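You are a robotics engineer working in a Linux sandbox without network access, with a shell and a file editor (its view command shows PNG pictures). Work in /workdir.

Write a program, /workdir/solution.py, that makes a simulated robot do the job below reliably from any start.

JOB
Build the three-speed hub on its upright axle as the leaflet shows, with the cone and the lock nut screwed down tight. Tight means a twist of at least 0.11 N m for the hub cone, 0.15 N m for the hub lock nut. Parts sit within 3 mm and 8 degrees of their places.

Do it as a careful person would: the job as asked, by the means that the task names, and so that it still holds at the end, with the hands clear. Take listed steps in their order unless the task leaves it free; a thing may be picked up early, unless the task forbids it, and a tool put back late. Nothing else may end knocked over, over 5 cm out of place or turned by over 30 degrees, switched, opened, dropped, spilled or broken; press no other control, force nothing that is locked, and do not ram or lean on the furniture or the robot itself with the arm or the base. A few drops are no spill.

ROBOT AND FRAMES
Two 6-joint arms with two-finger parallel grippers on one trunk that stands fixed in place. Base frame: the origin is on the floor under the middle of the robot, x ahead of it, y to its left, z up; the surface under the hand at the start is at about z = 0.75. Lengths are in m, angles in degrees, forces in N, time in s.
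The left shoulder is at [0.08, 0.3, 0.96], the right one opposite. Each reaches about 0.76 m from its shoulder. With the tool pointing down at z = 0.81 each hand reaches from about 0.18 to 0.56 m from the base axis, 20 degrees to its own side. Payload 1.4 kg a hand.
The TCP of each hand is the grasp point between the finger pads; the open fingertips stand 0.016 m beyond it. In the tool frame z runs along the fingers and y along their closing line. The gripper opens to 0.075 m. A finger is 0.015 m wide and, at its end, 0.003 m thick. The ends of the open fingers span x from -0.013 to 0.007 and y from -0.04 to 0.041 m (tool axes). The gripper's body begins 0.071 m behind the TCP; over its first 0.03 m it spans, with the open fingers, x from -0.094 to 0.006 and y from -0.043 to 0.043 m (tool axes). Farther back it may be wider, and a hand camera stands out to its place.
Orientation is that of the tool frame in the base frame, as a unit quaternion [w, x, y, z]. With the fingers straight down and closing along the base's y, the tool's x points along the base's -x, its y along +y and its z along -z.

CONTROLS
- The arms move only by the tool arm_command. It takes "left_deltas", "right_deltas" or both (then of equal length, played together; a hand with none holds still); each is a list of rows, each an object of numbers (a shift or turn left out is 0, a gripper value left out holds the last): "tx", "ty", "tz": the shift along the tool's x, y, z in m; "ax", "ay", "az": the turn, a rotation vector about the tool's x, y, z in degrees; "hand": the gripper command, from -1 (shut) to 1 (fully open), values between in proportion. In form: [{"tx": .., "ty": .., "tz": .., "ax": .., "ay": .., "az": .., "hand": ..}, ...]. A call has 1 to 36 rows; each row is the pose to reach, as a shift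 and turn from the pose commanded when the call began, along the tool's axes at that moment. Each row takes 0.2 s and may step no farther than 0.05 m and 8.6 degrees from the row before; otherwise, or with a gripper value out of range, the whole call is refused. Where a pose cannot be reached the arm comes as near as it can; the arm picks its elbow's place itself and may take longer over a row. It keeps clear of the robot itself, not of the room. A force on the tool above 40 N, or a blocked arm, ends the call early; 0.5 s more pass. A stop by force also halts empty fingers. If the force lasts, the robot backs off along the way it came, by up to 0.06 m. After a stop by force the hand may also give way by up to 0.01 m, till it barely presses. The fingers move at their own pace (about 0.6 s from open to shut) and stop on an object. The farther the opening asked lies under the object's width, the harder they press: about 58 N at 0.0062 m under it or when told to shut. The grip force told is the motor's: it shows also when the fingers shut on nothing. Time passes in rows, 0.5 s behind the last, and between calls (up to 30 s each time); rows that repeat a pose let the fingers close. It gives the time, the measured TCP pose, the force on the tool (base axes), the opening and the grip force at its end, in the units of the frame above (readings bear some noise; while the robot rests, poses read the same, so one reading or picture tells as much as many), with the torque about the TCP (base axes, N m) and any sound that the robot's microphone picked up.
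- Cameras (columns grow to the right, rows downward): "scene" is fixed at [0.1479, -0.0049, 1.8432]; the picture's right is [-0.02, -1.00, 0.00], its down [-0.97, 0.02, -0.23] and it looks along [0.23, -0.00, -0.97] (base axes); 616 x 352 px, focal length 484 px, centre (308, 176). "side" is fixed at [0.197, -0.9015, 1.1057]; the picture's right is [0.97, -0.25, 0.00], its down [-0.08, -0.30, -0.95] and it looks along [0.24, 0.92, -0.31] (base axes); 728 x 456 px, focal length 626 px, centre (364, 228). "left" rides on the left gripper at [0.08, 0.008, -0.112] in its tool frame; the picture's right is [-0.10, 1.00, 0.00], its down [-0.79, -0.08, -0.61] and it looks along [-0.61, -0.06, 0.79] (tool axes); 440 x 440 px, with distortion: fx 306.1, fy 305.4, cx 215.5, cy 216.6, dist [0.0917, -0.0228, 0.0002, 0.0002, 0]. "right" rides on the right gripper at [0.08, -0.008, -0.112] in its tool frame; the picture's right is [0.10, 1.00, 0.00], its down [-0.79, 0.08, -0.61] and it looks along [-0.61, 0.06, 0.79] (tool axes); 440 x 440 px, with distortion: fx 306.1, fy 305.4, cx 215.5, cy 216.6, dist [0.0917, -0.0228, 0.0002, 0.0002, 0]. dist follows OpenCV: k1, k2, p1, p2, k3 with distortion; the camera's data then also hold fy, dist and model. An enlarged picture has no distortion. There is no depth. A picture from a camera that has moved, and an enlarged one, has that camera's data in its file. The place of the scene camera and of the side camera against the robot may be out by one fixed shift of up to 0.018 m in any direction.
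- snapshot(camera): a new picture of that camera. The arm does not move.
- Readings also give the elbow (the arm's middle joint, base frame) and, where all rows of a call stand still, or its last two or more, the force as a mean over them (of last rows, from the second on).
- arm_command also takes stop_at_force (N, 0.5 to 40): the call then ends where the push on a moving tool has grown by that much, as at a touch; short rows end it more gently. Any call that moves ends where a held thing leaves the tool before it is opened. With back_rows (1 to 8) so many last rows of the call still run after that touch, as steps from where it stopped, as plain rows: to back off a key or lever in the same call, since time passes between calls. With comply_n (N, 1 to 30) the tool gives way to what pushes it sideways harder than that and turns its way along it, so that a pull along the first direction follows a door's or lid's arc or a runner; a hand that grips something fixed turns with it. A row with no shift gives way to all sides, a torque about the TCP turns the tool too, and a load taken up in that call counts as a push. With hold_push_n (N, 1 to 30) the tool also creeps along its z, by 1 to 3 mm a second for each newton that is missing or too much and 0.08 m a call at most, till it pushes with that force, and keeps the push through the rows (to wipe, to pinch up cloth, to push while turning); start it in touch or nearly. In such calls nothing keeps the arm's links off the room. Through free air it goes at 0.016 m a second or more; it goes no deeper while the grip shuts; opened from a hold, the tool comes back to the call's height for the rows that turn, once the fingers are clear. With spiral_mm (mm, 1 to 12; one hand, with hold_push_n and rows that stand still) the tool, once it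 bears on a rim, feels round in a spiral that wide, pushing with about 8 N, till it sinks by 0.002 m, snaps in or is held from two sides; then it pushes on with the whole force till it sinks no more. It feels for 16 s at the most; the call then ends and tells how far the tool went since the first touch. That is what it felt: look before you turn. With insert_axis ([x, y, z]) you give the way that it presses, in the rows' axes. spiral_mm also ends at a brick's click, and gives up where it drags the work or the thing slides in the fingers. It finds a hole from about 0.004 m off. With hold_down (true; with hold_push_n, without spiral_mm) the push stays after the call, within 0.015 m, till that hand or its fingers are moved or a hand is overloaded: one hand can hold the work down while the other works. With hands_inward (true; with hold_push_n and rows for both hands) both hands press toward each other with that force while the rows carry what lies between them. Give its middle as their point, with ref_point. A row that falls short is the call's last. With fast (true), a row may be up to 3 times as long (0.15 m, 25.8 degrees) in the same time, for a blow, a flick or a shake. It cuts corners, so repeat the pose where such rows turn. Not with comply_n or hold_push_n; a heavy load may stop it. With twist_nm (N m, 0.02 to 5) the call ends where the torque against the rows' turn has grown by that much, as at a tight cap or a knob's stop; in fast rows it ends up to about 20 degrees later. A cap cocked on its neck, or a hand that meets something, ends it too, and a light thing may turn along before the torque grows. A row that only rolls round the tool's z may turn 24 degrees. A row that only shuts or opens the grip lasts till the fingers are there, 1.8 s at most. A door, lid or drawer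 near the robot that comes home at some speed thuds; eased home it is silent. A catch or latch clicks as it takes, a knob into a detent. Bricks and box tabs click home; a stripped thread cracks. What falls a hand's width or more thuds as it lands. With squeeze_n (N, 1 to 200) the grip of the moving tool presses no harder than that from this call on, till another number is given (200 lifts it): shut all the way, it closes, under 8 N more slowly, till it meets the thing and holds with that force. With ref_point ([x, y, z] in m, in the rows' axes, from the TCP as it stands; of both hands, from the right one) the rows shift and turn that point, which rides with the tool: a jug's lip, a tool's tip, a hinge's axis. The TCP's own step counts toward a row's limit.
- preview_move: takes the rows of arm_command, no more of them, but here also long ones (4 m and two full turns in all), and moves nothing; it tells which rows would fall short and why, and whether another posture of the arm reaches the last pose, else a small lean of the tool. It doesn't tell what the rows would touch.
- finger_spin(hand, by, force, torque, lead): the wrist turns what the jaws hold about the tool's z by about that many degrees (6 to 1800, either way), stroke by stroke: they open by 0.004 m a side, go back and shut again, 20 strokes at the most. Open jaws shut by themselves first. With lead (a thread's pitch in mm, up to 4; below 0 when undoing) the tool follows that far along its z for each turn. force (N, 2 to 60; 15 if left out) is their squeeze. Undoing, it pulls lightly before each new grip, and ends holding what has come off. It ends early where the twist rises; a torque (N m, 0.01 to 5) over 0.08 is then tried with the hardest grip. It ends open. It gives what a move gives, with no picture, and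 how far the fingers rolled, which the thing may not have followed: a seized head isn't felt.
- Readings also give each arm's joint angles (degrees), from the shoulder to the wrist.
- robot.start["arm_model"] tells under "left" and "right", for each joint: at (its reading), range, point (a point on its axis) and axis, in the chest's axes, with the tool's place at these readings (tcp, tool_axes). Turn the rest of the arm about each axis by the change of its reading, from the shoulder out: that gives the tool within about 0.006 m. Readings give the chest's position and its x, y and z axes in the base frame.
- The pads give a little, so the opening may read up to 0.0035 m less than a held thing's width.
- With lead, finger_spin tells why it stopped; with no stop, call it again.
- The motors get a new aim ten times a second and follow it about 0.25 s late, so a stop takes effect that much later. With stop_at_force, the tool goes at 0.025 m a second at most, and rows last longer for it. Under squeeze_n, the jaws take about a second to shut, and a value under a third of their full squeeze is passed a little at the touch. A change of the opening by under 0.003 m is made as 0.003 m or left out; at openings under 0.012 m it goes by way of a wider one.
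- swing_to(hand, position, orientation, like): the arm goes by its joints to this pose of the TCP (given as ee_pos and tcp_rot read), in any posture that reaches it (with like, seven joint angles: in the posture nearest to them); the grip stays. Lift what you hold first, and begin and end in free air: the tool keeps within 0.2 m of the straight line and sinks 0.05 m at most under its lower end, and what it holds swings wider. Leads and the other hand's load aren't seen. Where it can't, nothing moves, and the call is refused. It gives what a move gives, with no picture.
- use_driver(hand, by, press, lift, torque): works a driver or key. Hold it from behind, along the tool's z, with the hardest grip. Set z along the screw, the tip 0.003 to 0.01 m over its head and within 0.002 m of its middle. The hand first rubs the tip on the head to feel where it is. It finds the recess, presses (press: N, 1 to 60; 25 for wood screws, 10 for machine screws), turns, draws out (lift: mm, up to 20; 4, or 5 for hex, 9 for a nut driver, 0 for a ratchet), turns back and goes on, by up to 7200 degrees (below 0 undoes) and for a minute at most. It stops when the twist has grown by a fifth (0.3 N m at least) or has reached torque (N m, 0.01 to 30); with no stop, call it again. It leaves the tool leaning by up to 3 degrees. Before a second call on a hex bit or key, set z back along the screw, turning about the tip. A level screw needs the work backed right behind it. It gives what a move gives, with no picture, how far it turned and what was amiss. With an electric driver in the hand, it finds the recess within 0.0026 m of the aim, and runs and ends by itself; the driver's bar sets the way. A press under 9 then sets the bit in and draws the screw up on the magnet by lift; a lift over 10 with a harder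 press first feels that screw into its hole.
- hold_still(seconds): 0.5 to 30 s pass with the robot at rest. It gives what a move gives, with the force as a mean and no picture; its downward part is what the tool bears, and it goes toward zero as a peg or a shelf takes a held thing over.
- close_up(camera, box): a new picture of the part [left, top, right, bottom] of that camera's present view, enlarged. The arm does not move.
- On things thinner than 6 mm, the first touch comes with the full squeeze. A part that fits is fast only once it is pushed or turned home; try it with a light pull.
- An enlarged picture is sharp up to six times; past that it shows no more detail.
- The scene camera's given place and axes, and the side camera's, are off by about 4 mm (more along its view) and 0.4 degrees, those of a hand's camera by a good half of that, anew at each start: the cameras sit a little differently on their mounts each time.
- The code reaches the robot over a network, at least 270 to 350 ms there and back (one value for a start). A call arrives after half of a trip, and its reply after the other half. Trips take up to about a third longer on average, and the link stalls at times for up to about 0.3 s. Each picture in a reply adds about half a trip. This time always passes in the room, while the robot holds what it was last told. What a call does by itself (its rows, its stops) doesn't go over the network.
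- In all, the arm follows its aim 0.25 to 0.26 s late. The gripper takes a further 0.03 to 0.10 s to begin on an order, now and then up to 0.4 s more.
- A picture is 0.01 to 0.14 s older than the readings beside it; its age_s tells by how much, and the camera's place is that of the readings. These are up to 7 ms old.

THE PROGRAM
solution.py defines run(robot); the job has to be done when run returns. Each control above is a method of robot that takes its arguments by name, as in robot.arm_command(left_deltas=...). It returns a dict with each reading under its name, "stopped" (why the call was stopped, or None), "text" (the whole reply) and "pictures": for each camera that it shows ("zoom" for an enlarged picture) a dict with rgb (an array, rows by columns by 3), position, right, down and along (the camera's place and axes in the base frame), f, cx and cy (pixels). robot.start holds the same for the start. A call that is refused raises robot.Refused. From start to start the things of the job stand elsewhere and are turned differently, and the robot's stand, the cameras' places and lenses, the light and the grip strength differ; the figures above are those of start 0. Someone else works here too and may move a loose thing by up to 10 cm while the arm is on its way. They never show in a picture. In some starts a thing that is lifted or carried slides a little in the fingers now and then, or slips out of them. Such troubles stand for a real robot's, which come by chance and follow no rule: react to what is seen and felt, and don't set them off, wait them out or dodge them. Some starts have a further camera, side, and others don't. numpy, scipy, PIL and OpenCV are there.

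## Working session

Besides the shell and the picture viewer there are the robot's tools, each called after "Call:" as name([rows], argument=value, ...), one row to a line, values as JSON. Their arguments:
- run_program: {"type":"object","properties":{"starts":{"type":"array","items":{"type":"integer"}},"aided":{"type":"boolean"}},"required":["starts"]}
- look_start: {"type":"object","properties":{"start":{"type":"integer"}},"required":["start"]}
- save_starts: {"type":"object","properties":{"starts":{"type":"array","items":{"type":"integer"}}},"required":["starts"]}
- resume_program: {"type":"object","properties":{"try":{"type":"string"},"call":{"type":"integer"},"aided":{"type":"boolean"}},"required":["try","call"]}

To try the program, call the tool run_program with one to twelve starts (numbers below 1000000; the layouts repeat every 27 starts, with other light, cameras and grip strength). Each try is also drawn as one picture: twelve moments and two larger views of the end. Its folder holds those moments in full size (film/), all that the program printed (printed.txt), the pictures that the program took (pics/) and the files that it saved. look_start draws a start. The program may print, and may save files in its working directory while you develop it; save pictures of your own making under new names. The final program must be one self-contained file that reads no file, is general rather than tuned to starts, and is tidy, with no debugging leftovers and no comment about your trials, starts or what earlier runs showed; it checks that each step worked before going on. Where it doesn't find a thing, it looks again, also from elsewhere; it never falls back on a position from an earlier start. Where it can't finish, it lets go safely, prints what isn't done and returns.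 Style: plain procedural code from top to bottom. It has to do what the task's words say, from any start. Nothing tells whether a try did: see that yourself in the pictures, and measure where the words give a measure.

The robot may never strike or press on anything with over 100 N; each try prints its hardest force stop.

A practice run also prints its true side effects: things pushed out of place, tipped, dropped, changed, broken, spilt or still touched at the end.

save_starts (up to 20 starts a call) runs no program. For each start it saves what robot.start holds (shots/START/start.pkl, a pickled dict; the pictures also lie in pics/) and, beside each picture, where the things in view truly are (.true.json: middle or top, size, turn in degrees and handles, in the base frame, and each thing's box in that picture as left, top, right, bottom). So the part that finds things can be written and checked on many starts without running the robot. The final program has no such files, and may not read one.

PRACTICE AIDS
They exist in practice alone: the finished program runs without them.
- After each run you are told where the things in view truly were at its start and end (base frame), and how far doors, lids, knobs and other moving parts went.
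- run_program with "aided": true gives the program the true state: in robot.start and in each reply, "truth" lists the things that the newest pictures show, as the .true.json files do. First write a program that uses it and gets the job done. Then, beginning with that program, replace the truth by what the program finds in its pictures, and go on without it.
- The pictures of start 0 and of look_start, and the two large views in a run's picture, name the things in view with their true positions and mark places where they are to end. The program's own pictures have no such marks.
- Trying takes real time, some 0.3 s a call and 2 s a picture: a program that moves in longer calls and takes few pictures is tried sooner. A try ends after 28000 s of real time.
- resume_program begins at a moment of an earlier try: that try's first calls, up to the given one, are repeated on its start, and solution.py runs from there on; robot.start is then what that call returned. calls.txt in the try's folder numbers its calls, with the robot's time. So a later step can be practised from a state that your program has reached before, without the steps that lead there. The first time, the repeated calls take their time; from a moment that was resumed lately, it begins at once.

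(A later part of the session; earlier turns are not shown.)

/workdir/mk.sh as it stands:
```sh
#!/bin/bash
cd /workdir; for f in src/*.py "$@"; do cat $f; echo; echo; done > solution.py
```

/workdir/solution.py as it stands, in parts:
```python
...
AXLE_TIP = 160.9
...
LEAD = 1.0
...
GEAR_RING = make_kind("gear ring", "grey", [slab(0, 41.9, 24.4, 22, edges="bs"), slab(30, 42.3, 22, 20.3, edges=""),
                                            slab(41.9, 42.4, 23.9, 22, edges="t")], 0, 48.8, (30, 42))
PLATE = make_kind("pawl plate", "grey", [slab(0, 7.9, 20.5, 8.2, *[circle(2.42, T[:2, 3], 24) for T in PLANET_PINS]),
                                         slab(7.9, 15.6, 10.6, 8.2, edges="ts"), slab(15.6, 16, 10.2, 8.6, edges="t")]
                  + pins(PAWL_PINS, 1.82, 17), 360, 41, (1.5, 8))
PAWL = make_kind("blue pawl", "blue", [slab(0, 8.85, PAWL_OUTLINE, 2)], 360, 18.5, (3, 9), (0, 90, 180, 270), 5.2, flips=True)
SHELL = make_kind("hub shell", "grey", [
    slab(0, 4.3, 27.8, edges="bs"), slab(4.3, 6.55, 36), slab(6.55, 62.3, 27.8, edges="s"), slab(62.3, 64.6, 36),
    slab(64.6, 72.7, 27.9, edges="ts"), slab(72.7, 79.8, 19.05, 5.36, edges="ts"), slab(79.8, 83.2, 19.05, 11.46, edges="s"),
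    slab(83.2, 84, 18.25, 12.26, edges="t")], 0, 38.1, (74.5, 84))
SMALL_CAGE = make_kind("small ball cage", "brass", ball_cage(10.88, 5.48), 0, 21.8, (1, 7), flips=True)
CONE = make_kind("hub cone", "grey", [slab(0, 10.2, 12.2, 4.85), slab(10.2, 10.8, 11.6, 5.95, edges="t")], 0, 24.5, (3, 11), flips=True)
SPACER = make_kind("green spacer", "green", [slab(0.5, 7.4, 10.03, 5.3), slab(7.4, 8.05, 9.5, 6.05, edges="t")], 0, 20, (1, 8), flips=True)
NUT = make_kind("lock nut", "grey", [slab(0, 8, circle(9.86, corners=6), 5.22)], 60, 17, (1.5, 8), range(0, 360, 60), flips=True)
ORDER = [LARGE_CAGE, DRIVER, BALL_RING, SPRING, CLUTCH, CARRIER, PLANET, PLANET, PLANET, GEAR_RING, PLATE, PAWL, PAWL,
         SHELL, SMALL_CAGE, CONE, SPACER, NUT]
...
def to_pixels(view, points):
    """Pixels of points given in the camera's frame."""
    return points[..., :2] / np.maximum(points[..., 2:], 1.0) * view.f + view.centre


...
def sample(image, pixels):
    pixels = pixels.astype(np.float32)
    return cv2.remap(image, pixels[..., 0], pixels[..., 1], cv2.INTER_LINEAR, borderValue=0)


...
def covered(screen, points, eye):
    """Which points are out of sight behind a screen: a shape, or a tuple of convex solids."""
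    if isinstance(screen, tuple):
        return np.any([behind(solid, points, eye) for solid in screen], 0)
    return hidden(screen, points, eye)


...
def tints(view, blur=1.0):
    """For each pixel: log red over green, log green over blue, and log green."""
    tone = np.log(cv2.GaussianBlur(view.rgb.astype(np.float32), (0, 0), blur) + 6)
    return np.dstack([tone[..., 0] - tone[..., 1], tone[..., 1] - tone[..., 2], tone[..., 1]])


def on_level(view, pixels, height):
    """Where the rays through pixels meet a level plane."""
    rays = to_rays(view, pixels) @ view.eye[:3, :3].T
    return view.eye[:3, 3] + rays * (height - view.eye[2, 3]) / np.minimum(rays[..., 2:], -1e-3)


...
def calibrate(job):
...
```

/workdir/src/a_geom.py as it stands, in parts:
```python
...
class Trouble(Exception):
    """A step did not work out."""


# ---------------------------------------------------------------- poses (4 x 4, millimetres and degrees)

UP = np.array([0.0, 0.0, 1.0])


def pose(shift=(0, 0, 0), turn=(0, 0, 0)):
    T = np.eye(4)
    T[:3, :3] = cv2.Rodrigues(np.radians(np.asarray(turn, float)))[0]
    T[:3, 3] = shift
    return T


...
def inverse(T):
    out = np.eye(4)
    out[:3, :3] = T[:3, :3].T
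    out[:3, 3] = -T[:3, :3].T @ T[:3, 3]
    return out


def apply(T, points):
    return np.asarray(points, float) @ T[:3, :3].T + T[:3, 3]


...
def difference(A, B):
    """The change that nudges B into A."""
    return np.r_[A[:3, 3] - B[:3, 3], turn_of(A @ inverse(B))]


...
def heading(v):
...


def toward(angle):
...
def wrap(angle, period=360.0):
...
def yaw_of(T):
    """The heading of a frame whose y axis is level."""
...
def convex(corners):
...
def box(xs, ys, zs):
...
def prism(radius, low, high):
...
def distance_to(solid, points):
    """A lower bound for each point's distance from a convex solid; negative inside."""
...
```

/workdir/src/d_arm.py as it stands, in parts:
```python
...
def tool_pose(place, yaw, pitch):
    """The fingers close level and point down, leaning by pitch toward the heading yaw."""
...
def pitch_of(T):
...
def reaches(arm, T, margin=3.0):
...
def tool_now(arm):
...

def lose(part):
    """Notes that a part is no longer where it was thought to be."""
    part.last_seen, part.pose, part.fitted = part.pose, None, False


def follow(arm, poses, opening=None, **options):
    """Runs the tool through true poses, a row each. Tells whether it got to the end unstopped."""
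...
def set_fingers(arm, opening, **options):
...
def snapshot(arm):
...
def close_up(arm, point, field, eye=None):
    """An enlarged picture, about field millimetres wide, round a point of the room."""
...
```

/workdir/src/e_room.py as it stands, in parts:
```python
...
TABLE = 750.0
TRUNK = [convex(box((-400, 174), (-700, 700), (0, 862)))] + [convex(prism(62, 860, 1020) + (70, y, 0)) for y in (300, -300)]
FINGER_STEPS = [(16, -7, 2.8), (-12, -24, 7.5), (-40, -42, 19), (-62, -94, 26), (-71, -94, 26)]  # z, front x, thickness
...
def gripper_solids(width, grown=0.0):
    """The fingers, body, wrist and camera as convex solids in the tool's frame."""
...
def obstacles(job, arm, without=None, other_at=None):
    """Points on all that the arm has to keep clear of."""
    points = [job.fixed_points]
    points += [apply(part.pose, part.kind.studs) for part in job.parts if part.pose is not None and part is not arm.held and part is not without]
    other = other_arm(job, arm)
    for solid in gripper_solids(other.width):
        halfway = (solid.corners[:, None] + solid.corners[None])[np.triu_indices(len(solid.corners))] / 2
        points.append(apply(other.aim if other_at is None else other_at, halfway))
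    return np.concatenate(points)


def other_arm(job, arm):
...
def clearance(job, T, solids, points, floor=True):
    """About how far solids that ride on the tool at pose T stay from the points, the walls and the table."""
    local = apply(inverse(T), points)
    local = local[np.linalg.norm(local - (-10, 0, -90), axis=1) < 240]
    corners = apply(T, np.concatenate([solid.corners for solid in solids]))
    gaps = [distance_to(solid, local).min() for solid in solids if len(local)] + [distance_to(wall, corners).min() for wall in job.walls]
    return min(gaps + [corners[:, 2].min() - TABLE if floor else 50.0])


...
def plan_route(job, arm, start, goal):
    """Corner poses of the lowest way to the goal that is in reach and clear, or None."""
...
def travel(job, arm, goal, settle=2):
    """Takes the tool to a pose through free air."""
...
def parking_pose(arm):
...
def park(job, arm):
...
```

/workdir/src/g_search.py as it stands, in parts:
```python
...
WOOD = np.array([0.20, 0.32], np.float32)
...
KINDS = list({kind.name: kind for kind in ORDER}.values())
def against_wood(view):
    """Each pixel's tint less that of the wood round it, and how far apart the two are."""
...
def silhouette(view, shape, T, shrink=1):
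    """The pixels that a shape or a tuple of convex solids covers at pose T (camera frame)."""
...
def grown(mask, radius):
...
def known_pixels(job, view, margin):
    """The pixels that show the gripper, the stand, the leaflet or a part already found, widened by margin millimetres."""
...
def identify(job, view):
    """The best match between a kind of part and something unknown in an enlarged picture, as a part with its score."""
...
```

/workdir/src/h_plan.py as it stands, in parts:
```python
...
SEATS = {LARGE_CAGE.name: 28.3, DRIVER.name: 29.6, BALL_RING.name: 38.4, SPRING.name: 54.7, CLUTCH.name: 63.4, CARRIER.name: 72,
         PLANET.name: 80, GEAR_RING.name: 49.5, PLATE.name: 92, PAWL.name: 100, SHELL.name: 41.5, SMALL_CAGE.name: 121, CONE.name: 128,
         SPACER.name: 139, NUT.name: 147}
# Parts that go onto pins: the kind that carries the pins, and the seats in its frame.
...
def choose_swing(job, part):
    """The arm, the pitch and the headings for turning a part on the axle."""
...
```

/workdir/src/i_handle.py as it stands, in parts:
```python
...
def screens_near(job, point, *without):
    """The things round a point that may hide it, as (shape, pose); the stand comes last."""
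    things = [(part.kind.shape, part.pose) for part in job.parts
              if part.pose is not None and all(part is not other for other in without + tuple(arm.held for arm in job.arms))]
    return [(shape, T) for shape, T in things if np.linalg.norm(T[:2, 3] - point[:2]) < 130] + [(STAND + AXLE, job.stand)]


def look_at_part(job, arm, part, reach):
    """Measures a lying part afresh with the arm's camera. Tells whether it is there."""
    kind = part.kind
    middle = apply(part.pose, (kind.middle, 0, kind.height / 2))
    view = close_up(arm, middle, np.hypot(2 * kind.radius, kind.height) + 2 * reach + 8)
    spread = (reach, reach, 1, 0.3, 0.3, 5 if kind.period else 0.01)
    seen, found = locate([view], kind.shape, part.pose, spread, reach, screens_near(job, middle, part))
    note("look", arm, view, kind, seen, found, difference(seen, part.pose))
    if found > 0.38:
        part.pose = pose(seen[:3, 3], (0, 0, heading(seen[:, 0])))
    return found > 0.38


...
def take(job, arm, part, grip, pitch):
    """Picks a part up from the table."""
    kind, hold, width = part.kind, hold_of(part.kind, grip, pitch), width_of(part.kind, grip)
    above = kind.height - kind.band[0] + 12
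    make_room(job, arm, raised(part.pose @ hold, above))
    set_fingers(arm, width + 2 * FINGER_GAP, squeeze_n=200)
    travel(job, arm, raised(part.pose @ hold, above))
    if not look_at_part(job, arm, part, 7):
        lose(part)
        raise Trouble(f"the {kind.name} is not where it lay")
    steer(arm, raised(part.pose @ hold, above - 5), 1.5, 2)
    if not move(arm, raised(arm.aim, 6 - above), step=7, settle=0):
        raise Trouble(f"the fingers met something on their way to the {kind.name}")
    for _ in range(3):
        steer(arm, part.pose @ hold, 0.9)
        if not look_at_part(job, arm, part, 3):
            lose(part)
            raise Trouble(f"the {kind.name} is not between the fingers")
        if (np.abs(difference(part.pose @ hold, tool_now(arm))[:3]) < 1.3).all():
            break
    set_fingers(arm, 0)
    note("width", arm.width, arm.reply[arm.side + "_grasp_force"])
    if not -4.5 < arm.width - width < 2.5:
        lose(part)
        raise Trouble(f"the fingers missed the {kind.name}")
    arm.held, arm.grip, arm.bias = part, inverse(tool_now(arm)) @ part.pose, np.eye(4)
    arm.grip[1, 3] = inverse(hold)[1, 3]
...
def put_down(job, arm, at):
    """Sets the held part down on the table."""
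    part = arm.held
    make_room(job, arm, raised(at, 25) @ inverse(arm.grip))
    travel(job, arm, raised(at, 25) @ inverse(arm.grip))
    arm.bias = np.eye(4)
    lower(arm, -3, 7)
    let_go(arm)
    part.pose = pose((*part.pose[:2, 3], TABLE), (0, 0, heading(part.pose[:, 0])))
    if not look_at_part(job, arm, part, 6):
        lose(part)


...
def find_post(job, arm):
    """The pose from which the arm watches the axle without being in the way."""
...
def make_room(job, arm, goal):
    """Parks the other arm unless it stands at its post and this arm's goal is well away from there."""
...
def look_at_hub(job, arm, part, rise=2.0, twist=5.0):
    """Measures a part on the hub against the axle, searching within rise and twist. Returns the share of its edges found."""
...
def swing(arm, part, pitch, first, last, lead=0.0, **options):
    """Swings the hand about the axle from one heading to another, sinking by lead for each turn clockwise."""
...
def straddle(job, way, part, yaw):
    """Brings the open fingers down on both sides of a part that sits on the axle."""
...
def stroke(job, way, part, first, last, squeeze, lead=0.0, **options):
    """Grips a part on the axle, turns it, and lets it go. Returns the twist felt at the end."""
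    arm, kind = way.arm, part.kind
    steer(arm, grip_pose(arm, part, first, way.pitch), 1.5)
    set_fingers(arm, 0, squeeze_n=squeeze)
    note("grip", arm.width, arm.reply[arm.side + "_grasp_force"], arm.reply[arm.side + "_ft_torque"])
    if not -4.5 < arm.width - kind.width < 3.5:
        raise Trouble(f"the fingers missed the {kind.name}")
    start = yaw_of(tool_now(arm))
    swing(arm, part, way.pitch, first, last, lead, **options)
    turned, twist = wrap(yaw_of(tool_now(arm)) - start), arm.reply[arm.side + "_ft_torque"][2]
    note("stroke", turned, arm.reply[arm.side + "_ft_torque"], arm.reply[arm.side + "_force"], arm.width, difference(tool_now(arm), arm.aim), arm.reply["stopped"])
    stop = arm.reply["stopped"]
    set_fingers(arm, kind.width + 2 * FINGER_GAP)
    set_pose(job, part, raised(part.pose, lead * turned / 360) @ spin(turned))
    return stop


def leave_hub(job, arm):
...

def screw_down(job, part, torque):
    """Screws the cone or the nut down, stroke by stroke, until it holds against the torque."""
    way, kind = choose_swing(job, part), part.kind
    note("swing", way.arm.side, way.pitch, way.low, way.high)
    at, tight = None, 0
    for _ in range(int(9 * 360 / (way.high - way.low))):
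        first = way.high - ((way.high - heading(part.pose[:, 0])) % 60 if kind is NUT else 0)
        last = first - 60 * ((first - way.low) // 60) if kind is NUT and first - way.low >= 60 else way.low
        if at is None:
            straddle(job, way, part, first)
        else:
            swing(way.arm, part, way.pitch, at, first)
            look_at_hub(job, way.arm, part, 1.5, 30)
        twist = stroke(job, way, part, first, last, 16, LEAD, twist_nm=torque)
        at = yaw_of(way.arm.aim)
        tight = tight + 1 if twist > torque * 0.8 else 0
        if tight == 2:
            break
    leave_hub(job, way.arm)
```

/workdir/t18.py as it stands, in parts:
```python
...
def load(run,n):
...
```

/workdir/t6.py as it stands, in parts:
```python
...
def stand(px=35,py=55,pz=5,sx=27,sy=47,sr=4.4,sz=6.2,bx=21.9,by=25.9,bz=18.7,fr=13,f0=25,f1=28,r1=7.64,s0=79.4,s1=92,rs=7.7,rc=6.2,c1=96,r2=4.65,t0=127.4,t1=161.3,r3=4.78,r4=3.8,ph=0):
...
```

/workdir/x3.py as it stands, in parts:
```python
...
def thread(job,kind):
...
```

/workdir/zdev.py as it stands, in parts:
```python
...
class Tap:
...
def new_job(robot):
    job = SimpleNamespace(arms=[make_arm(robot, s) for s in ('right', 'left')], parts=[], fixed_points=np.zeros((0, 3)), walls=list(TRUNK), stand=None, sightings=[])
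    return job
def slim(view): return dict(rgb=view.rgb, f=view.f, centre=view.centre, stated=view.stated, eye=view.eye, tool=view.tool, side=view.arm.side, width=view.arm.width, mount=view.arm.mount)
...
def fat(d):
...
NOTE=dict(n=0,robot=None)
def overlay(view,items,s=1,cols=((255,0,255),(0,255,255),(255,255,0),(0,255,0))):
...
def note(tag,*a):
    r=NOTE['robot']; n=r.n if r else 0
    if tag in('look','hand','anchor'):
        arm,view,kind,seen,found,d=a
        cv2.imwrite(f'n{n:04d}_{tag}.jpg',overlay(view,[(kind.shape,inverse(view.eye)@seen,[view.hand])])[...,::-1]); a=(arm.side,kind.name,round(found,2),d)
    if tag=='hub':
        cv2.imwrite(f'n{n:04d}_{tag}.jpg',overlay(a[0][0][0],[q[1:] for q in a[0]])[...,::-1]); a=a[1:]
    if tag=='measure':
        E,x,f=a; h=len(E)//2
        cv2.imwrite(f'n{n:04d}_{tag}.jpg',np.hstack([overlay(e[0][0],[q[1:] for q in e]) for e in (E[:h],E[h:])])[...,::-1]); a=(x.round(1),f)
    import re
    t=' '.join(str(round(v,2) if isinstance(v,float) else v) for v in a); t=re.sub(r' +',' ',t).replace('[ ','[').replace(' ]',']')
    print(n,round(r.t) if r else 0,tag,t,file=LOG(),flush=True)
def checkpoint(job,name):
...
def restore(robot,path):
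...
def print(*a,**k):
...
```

```bash
cd /workdir; python3 - <<'E'
import re
def sub(path,a,b,cnt=1):
    s=open(path).read(); assert a in s,(path,a); open(path,'w').write(s.replace(a,b)) 
sub('src/a_geom.py','''    """A step did not work out."""
''','''    """A step did not work out."""


class Lost(Trouble):
    """A part is no longer where it was thought to be."""

    def __init__(self, part, how):
        super().__init__(f"the {part.kind.name} {how}")
        self.part = part
''')
sub('src/d_arm.py','''def lose(part):
    """Notes that a part is no longer where it was thought to be."""
    part.last_seen, part.pose, part.fitted = part.pose, None, False


''','')
sub('src/d_arm.py','''                lose(part)
                raise Trouble(f"the {part.kind.name} slipped out of the fingers")''','''                raise Lost(part, "slipped out of the fingers")''')
sub('src/e_room.py',"if part.pose is not None and part is not arm.held and part is not without]","if part is not arm.held and part is not without]")
sub('src/e_room.py',"for wall in job.walls]","for wall in job.walls + job.leaflet]")
sub('src/e_room.py',"TRUNK = [convex(box((-400, 174), (-700, 700), (0, 862)))] + [convex(prism(62, 860, 1020) + (70, y, 0)) for y in (300, -300)]","TRUNK = (convex(box((-400, 174), (-700, 700), (0, 862))), *(convex(prism(62, 860, 1020) + (70, y, 0)) for y in (300, -300)))")
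p='src/i_handle.py'
sub(p,'''    things = [(part.kind.shape, part.pose) for part in job.parts
              if part.pose is not None and all(part is not other for other in without + tuple(arm.held for arm in job.arms))]''','''    without += tuple(arm.held for arm in job.arms)
    things = [(part.kind.shape, part.pose) for part in job.parts if all(part is not other for other in without)]''')
sub(p,'''    if not look_at_part(job, arm, part, 7):
        lose(part)
        raise Trouble(f"the {kind.name} is not where it lay")
''','''    look_at_part(job, arm, part, 11)
''')
sub(p,'''        if not look_at_part(job, arm, part, 3):
            lose(part)
            raise Trouble(f"the {kind.name} is not between the fingers")
''','''        look_at_part(job, arm, part, 3)
''')
sub(p,'''        lose(part)
        raise Trouble(f"the fingers missed the {kind.name}")
    arm.held''','''        raise Lost(part, "was missed by the fingers")
    arm.held''')
sub(p,'''    if not look_at_part(job, arm, part, 6):
        lose(part)
''','''    look_at_part(job, arm, part, 6)
''')
sub(p,'''    """Measures a lying part afresh with the arm's camera. Tells whether it is there."""''','''    """Measures a lying part afresh with the arm's camera."""''')
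sub(p,'''    if found > 0.38:
        part.pose = pose(seen[:3, 3], (0, 0, heading(seen[:, 0])))
    return found > 0.38
''','''    if found < 0.42:
        raise Lost(part, "is not where it lay")
    part.pose = pose(seen[:3, 3], (0, 0, heading(seen[:, 0])))
''')
s=open(p).read()
s=s[:s.index('def screw_down')]+'''def screw_down(job, part):
    """Screws the cone or the nut down, stroke by stroke, until it sits on its seat and twice withstands the twist."""
    way, kind = choose_swing(job, part), part.kind
    note("swing", way.arm.side, way.pitch, way.low, way.high)
    at, tight = None, 0
    for _ in range(int(10 * 360 / min(way.high - way.low - 30, 120)) + 4):
        first = way.high - ((way.high - heading(part.pose[:, 0])) % 60 if kind is NUT else 0)
        if at is None:
            straddle(job, way, part, first)
        else:
            swing(way.arm, part, way.pitch, at, first)
        turned, stopped = stroke(job, way, part, first, max(way.low, first - 40) if tight else way.low, 32, LEAD, twist_nm=TWISTS[kind.name])
        at = first + turned
        look_at_hub(job, way.arm, part, 1.5, 30)
        tight = tight + 1 if stopped and (not tight or turned > -25) else 0
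        if tight == 2:
            break
    leave_hub(job, way.arm)
    if tight < 2:
        raise Trouble(f"the {kind.name} does not come tight")
'''
s=s.replace('''    turned, twist = wrap(yaw_of(tool_now(arm)) - start), arm.reply[arm.side + "_ft_torque"][2]
''','''    turned, stopped = wrap(yaw_of(tool_now(arm)) - start), "torque grew" in (arm.reply["stopped"] or "")
''').replace('''    stop = arm.reply["stopped"]
''','').replace('''    return stop
''','''    return turned, stopped
''').replace('''lets it go. Returns the twist felt at the end."""''','''lets it go. Returns the turn, and whether a growing twist ended it."""''')
open(p,'w').write(s)
p='src/h_plan.py'
sub(p,'''PLANET.name: 80, GEAR_RING.name: 49.5, PLATE.name: 92, PAWL.name: 100, SHELL.name: 41.5, SMALL_CAGE.name: 121, CONE.name: 128,
         SPACER.name: 139, NUT.name: 147}''','''PLANET.name: 79.7, GEAR_RING.name: 49.4, PLATE.name: 91.8, PAWL.name: 99.7, SHELL.name: 42.5, SMALL_CAGE.name: 121.7,
         CONE.name: 130, SPACER.name: 140.2, NUT.name: 148.2}
# The twists in N m at which screwing stops: well above tight, well below what harms the thread.
TWISTS = {CONE.name: 0.2, NUT.name: 0.26}''')
s=open('src/g_search.py').read()
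s+='''

# ---------------------------------------------------------------- searching the table

CELL = 5
CELLS = np.stack(np.meshgrid(np.arange(170, 900, CELL), np.arange(-660, 661, CELL), [TABLE], indexing="ij"), -1)[:, :, 0]
LEAFLET = np.r_[box((-3, 250), (-220, 220), (0,)), box((110, 150), (-220, 220), (270,))]


def within_table(job, points):
    return ((points[..., :2] > job.table[0]) & (points[..., :2] < job.table[1])).all(-1)


def map_room(job, wood, looked):
    """Takes the table's edges from where wood was seen, and the leaflet from the wide patch behind the stand without any."""
    solid = cv2.morphologyEx(wood.astype(np.uint8), cv2.MORPH_OPEN, np.ones((5, 5)))
    xs, ys = CELLS[solid.sum(1) > 12, 0, 0], CELLS[0, solid.sum(0) > 12, 1]
    if len(xs) and len(ys):
        job.table = np.array([(xs.min(), ys.min()), (xs.max(), ys.max())])
        left, back = max(ys.max(), 365), max(xs.max(), 760)
        job.walls = TRUNK + (convex(box((-400, 2000), (left, 2000), (0, 2000))), convex(box((back, 2000), (-2000, 2000), (0, 2000))))
    offsets = np.stack(np.meshgrid(*[np.arange(-250, 251, CELL)] * 2, indexing="ij"), -1)
    behind_stand, best = (CELLS[..., 0] > job.stand[0, 3] + 70) & (np.abs(CELLS[..., 1] - job.stand[1, 3]) < 250), 1.35
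    for yaw in range(-20, 21, 2):
        depth, side = offsets @ toward(yaw)[:2], np.abs(offsets @ toward(yaw + 90)[:2])
        inside = (depth > 0) & (depth < 80) & (side < 210)
        around = (depth > -30) & (depth < 80) & (side < 240) & ~inside
        score = behind_stand * sum(cv2.filter2D(image.astype(np.float32), -1, np.float32(mask / mask.sum()), borderType=cv2.BORDER_CONSTANT)
                                   for image, mask in ((looked & ~wood, inside), (wood, around)))
        if score.max() > best:
            best, foot = score.max(), pose(CELLS.reshape(-1, 3)[score.argmax()], (0, 0, yaw))
            job.leaflet = (convex(apply(foot, LEAFLET)),)
            job.foot = foot, best


def wood_cells(view, apart, gripper):
    """The cells of the table that a picture shows as bare wood, and those that it shows at all."""
    local = apply(inverse(view.eye), CELLS)
    pixels, near = to_pixels(view, local), (local[..., 2] > 50) & (np.linalg.norm(local, axis=2) < 700)
    plain = (apart < 0.11) & (np.linalg.norm((tints(view)[..., :2] - view.arm.grey - WOOD) * (1.5, 1), axis=2) < 0.22)
    return (near & (sample(np.float32(image & ~gripper), pixels) > 0.9) for image in (plain, np.ones_like(plain)))


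def odd_patches(job, view, apart, gripper):
    """The places and widths of patches on the table that are neither wood nor anything known, the largest first."""
    rows, columns = np.indices(apart.shape)
    odd = (apart > 0.16) & ~known_pixels(job, view, 5) & within_table(job, on_level(view, np.dstack([columns, rows]), TABLE))
    odd = cv2.morphologyEx(cv2.morphologyEx(odd.astype(np.uint8), cv2.MORPH_OPEN, np.ones((2, 2))), cv2.MORPH_CLOSE, np.ones((5, 5)))
    count, labels, stats, _ = cv2.connectedComponentsWithStats(odd)
    cut = grown(gripper, 2) > 0
    cut[:3] = cut[:, :3] = cut[:, -3:] = True
    patches = []
    for k in 1 + np.argsort(-stats[1:count, cv2.CC_STAT_AREA]):
        place = on_level(view, stats[k, :2] + stats[k, 2:4] / 2, TABLE + 8)
        scale = apply(inverse(view.eye), place)[2] / view.f
        area, width = stats[k, cv2.CC_STAT_AREA] * scale ** 2, stats[k, 2:4].max() * scale
        if area > max(45, 0.1 * width ** 2) and width < 190 and np.linalg.norm(place - view.eye[:3, 3]) < 580 and not cut[labels == k].any():
            patches.append((place, width))
    return patches


def middle_of(part):
    return apply(part.pose, (part.kind.middle, 0, 0))


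def name_patch(job, arm, place, width):
    """Enlarges a patch and notes the parts in it. Tells whether there were any."""
    view, count = close_up(arm, place, 1.3 * width + 25), len(job.parts)
    while (part := identify(job, view)) is not None and part.score > 0.44:
        rivals = [other for other in job.parts if not other.fitted
                  and np.linalg.norm((middle_of(other) - middle_of(part))[:2]) < 0.7 * (other.kind.radius + part.kind.radius)]
        if any(other.score >= part.score for other in rivals):
            break
        job.parts = [other for other in job.parts if all(other is not rival for rival in rivals)] + [part]
        note("FOUND", part.kind.name, middle_of(part)[:2], heading(part.pose[:, 0]), part.score)
    return len(job.parts) > count


def lookouts(arm):
    """Poses high above the table from which the arm can look over it."""
    poses = [tool_pose(arm.points[0] * (1, 1, 0) + reach * toward(yaw) + (0, 0, 1000), yaw, pitch) for reach in range(170, 471, 60)
             for yaw in arm.outward * np.arange(-75, 61, 15) for pitch in (-12, 0, 12, 24)]
    return [T for T in poses if 170 < T[0, 3] < 530 and arm.outward * T[1, 3] > 0 and reaches(arm, T, 5)]


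def in_sight(arm, T, cells, screens):
    """Which cells the camera sees from near by and past the shut fingers and the screens, with the tool at T."""
    eye = T @ arm.mount
    local = apply(inverse(eye), cells)
    across, down = np.abs(local[:, 0]) / np.maximum(local[:, 2], 1), local[:, 1] / np.maximum(local[:, 2], 1)
    seen = (np.linalg.norm(local, axis=1) < 530) & (across < 0.62) & (down > -0.62) & (down < np.minimum(0.3, 1.3 * across - 0.24))
    seen[seen] = ~covered(screens, cells[seen], eye[:3, 3])
    return seen


def tall_things(job):
    solids = [apply(job.stand, prism(10, 0, AXLE_TIP)), apply(job.stand, box((-22, 22), (-26, 26), (0, 20)))]
    solids += [apply(part.pose, prism(part.kind.radius, 0, part.kind.height)) for part in job.parts if part.pose[2, 3] + part.kind.height > TABLE + 20]
    return tuple(convex(corners) for corners in solids) + job.leaflet


def taken_cells(job):
    """The cells under and close round the stand, the leaflet and the parts already found."""
    taken = (np.abs(apply(inverse(job.stand), CELLS)[..., :2]) < (42, 62)).all(2)
    for solid in job.leaflet:
        taken |= distance_to(solid, CELLS.reshape(-1, 3) + 5 * UP).reshape(taken.shape) < 8
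    for part in job.parts:
        taken |= np.linalg.norm((CELLS - middle_of(part))[..., :2], axis=2) < part.kind.radius + 7
    return taken


def go_to_lookout(job, weights, least):
    """Moves the arm that can see most of the weighted cells for the shortest way. Returns it, or None if none sees enough."""
    cells, weights, screens = CELLS[weights > 0], weights[weights > 0], tall_things(job)
    stride, options = 1 + len(cells) // 1200, []
    for arm in job.arms:
        other = other_arm(job, arm)
        for T in arm.lookouts:
            gain = stride * weights[::stride] @ in_sight(arm, T, cells[::stride], screens)
            way = np.linalg.norm(difference(T, arm.aim) * (1, 1, 1, 4, 4, 4))
            if gain > least and way > 50:
                options.append((gain / (600 + way + np.linalg.norm(difference(parking_pose(other), other.aim)[:3])), arm, T))
    for _, arm, T in sorted(options, key=lambda option: -option[0]):
        if clearance(job, T, gripper_solids(0), job.fixed_points) > 15:
            make_room(job, arm, T)
            if arm.opening:
                set_fingers(arm, 0, squeeze_n=200)
            if plan_route(job, arm, arm.aim, T):
                travel(job, arm, T)
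                return arm
    return None


def missing(job):
    return [kind for kind in KINDS if sum(part.kind is kind for part in job.parts) < sum(other is kind for other in ORDER)]


def search(job, near=None, mapping=False):
    """Looks over the table, or the part of it near a point, for parts not yet found; with mapping, also for its edges."""
    area = (np.abs(CELLS[..., 1] - job.stand[1, 3]) < 500) & (CELLS[..., 0] < 770)
    area &= True if near is None else np.linalg.norm(CELLS[..., :2] - near[:2], axis=2) < 135
    wood, looked, tries, puzzles = np.zeros_like(area), np.zeros_like(area), np.zeros(area.shape), []
    for _ in range(30 if near is None else 6):
        unknown = area & ~wood & ~taken_cells(job) & (within_table(job, CELLS) | (mapping & ~looked))
        unknown = cv2.morphologyEx(unknown.astype(np.uint8), cv2.MORPH_OPEN, np.ones((2, 2))) > 0
        if not missing(job):
            unknown &= mapping & ~looked
        arm = go_to_lookout(job, unknown * 0.3 ** tries, 2 if missing(job) else 400)
        if arm is None:
            break
        view = snapshot(arm)
        apart, gripper = against_wood(view)[1], silhouette(view, gripper_solids(arm.width, 2.5)[:-1], inverse(arm.mount)) > 0
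        bare, shown = wood_cells(view, apart, gripper)
        wood, looked = wood | bare, looked | shown
        tries += in_sight(arm, arm.aim, CELLS.reshape(-1, 3), tall_things(job)).reshape(area.shape)
        if mapping:
            map_room(job, wood, looked)
        note("scan", job, view, wood, looked, unknown)
        done = []
        while missing(job):
            patches = [(place, width) for place, width in odd_patches(job, view, apart, gripper)
                       if sum(np.linalg.norm(place - other) < 15 for other in puzzles + 2 * done) < 2]
            if not patches:
                break
            done.append(patches[0][0])
            if not name_patch(job, arm, *patches[0]):
                puzzles.append(patches[0][0])
'''
open('src/g_search.py','w').write(s)
s=open('zdev.py').read()
s=s.replace("walls=list(TRUNK), stand=None","walls=TRUNK+(convex(box((-400,2000),(365,2000),(0,2000))),), leaflet=(), table=np.zeros((2,2)), foot=None, tried=[], stand=None")
s=s.replace("    import re\n","""    if tag=='identify':
        view,parts=a
        cv2.imwrite(f'n{n:04d}_{tag}{len(os.listdir("."))}.jpg',overlay(view,[(p.kind.shape,inverse(view.eye)@p.pose,[]) for p in parts[:1]])[...,::-1]); a=['%s %.2f (%.2f %.2f) |'%(p.kind.name,p.score,p.fill,p.found) for p in parts[:2]]
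    if tag=='scan':
        job,view,wood,looked,unknown=a
        m=np.dstack([wood*150+unknown*100,wood*120+taken_cells(job)*100,(looked&~wood)*200]).astype(np.uint8)[::-1,::-1]
        m=cv2.resize(m,None,fx=3,fy=3,interpolation=cv2.INTER_NEAREST)[:438]; im=view.rgb.copy(); im[known_pixels(job,view,5)]//=2
        cv2.imwrite(f'n{n:04d}_{tag}.jpg',np.hstack([im[:438],m])[...,::-1]); pickle.dump((slim(view),view.arm.grey),open(f'n{n:04d}_scan.pkl','wb'))
        a=(view.arm.side,view.tool[:3,3].round(),round(pitch_of(view.tool)),job.table.ravel(),job.foot and (job.foot[0][:2,3],round(heading(job.foot[0][:,0])),job.foot[1].round(2)),int(unknown.sum()))
    import re
""")
open('zdev.py','w').write(s)
E
cat > x7.py <<'E'
def run(robot):
    cv2.setNumThreads(1)
    robot=Tap(robot); NOTE['robot']=robot; t0=time.time()
    try:
        job=new_job(robot); calibrate(job); print('STAND',job.stand[:2,3],robot.t)
        for a in job.arms: a.lookouts=lookouts(a); a.post=find_post(job,a); print(len(a.lookouts))
        search(job,mapping=True)
        print('MISSING',[k.name for k in missing(job)],len(job.parts))
        for a in job.arms: park(job,a)
        checkpoint(job,'0')
    except Exception: print(traceback.format_exc()[-700:])
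    print('calls',robot.n,'wall',round(time.time()-t0),'in calls',round(robot.wall),'cpu',round(time.process_time()))
E
./mk.sh zdev.py x7.py; cat > t37.py <<'E'
exec(open('solution.py').read())
import builtins; print=builtins.print
class R: pass
robot=R(); job=restore(robot,'runs/017_start0/cp_0.pkl'); job.parts=[]; job.walls=TRUNK+(convex(box((-400,2000),(365,2000),(0,2000))),); job.leaflet=(); job.table=np.zeros((2,2)); job.foot=None
t=time.time()
for a in job.arms: a.lookouts=lookouts(a); print(len(a.lookouts),time.time()-t)
for n in (1,3,0):
  D=pickle.load(open(f'runs/010_start{n}/out.pkl','rb')); job.stand=D['stand']; job.leaflet=()
  wood=np.zeros(CELLS.shape[:2],bool); looked=wood.copy()
  for d in D['survey']:
    view=fat(d); view.arm.grey=D['grey'][view.side]; arm=view.arm
    apart, gripper = against_wood(view)[1], silhouette(view, gripper_solids(arm.width, 2.5)[:-1], inverse(arm.mount)) > 0
    bare, shown = wood_cells(view, apart, gripper); wood|=bare; looked|=shown; t=time.time(); map_room(job,wood,looked)
    print(job.table.ravel(),job.foot and (job.foot[0][:2,3],round(heading(job.foot[0][:,0])),job.foot[1].round(2)),len(odd_patches(job,view,apart,gripper)),round(time.time()-t,2)) if n==1 or d is D['survey'][-1] else 0
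  m=np.dstack([wood*150,wood*120+taken_cells(job)*100,(looked&~wood)*200]).astype(np.uint8)[::-1,::-1]
  cv2.imwrite(f'tmp/w{n}.png',cv2.resize(m,None,fx=2,fy=2,interpolation=cv2.INTER_NEAREST)[...,::-1]); print(job.stand[:2,3])
E
python3 t37.py && python3 mont.py tmp/m.png 3 1 tmp/w0.png tmp/w1.png tmp/w3.png
```

```text
113 0.38834071159362793
113 0.7072126865386963
[ 185. -495.  760. -180.] None 5 0.21
[ 180. -605.  760.   90.] None 8 0.15
[ 180. -605.  760.  300.] None 6 0.14
[ 180. -605.  760.  300.] (array([615., -85.]), 4, np.float32(1.35)) 3 0.27
[ 180. -605.  760.  460.] (array([640., -75.]), -6, np.float32(1.85)) 5 0.31
[ 180. -605.  875.  460.] (array([640., -75.]), -6, np.float32(1.85)) 6 0.29
[ 180. -605.  875.  460.] (array([640., -75.]), -6, np.float32(1.87)) 3 0.23
[ 180. -660.  875.  460.] (array([640., -75.]), -6, np.float32(1.87)) 0 0.25
[ 180. -660.  875.  460.] (array([640., -75.]), -6, np.float32(1.87)) 3 0.21
[ 180. -660.  875.  480.] (array([640., -75.]), -6, np.float32(1.87)) 4 0.15
[ 180. -660.  875.  480.] (array([640., -75.]), -6, np.float32(1.87)) 5 0.29
[ 180. -660.  875.  480.] (array([640., -75.]), -6, np.float32(1.95)) 5 0.25
[ 180. -660.  875.  480.] (array([640., -75.]), -6, np.float32(1.94)) 3 0.16
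[ 180. -660.  875.  480.] (array([645., -75.]), -6, np.float32(1.95)) 7 0.46
[ 180. -660.  875.  480.] (array([645., -75.]), -6, np.float32(1.95)) 6 0.22
[ 180. -660.  875.  480.] (array([645., -75.]), -6, np.float32(1.95)) 2 0.15
[ 180. -660.  875.  480.] (array([645., -75.]), -6, np.float32(1.95)) 1 0.15
[ 180. -660.  875.  480.] (array([645., -75.]), -6, np.float32(1.95)) 2 0.19
[439.06  -8.66]
[ 170. -555.  830.  430.] (array([575.,  10.]), -4, np.float32(1.93)) 3 0.29
[391.67 -59.41]
[ 170. -660.  830.  425.] (array([580., -35.]), 0, np.float32(1.88)) 3 0.24
[395.   -52.89]
```

View /workdir/tmp/m.png

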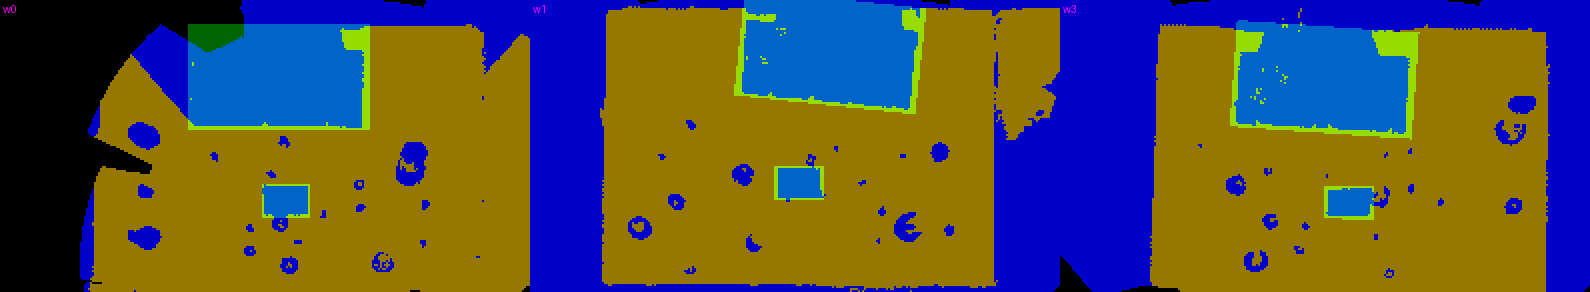

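```bash
cd /workdir; python3 - <<'E'
p='src/g_search.py'; s=open(p).read()
s=s.replace('''(1.5, 1), axis=2) < 0.22)
''','''(1.5, 1), axis=2) < 0.22)
    plain &= grown(cv2.erode(np.uint8(apart > 0.16), np.ones((2, 2))), 3) == 0
''')
open(p,'w').write(s)
E
./mk.sh zdev.py x7.py
```

```text
(no output)
```

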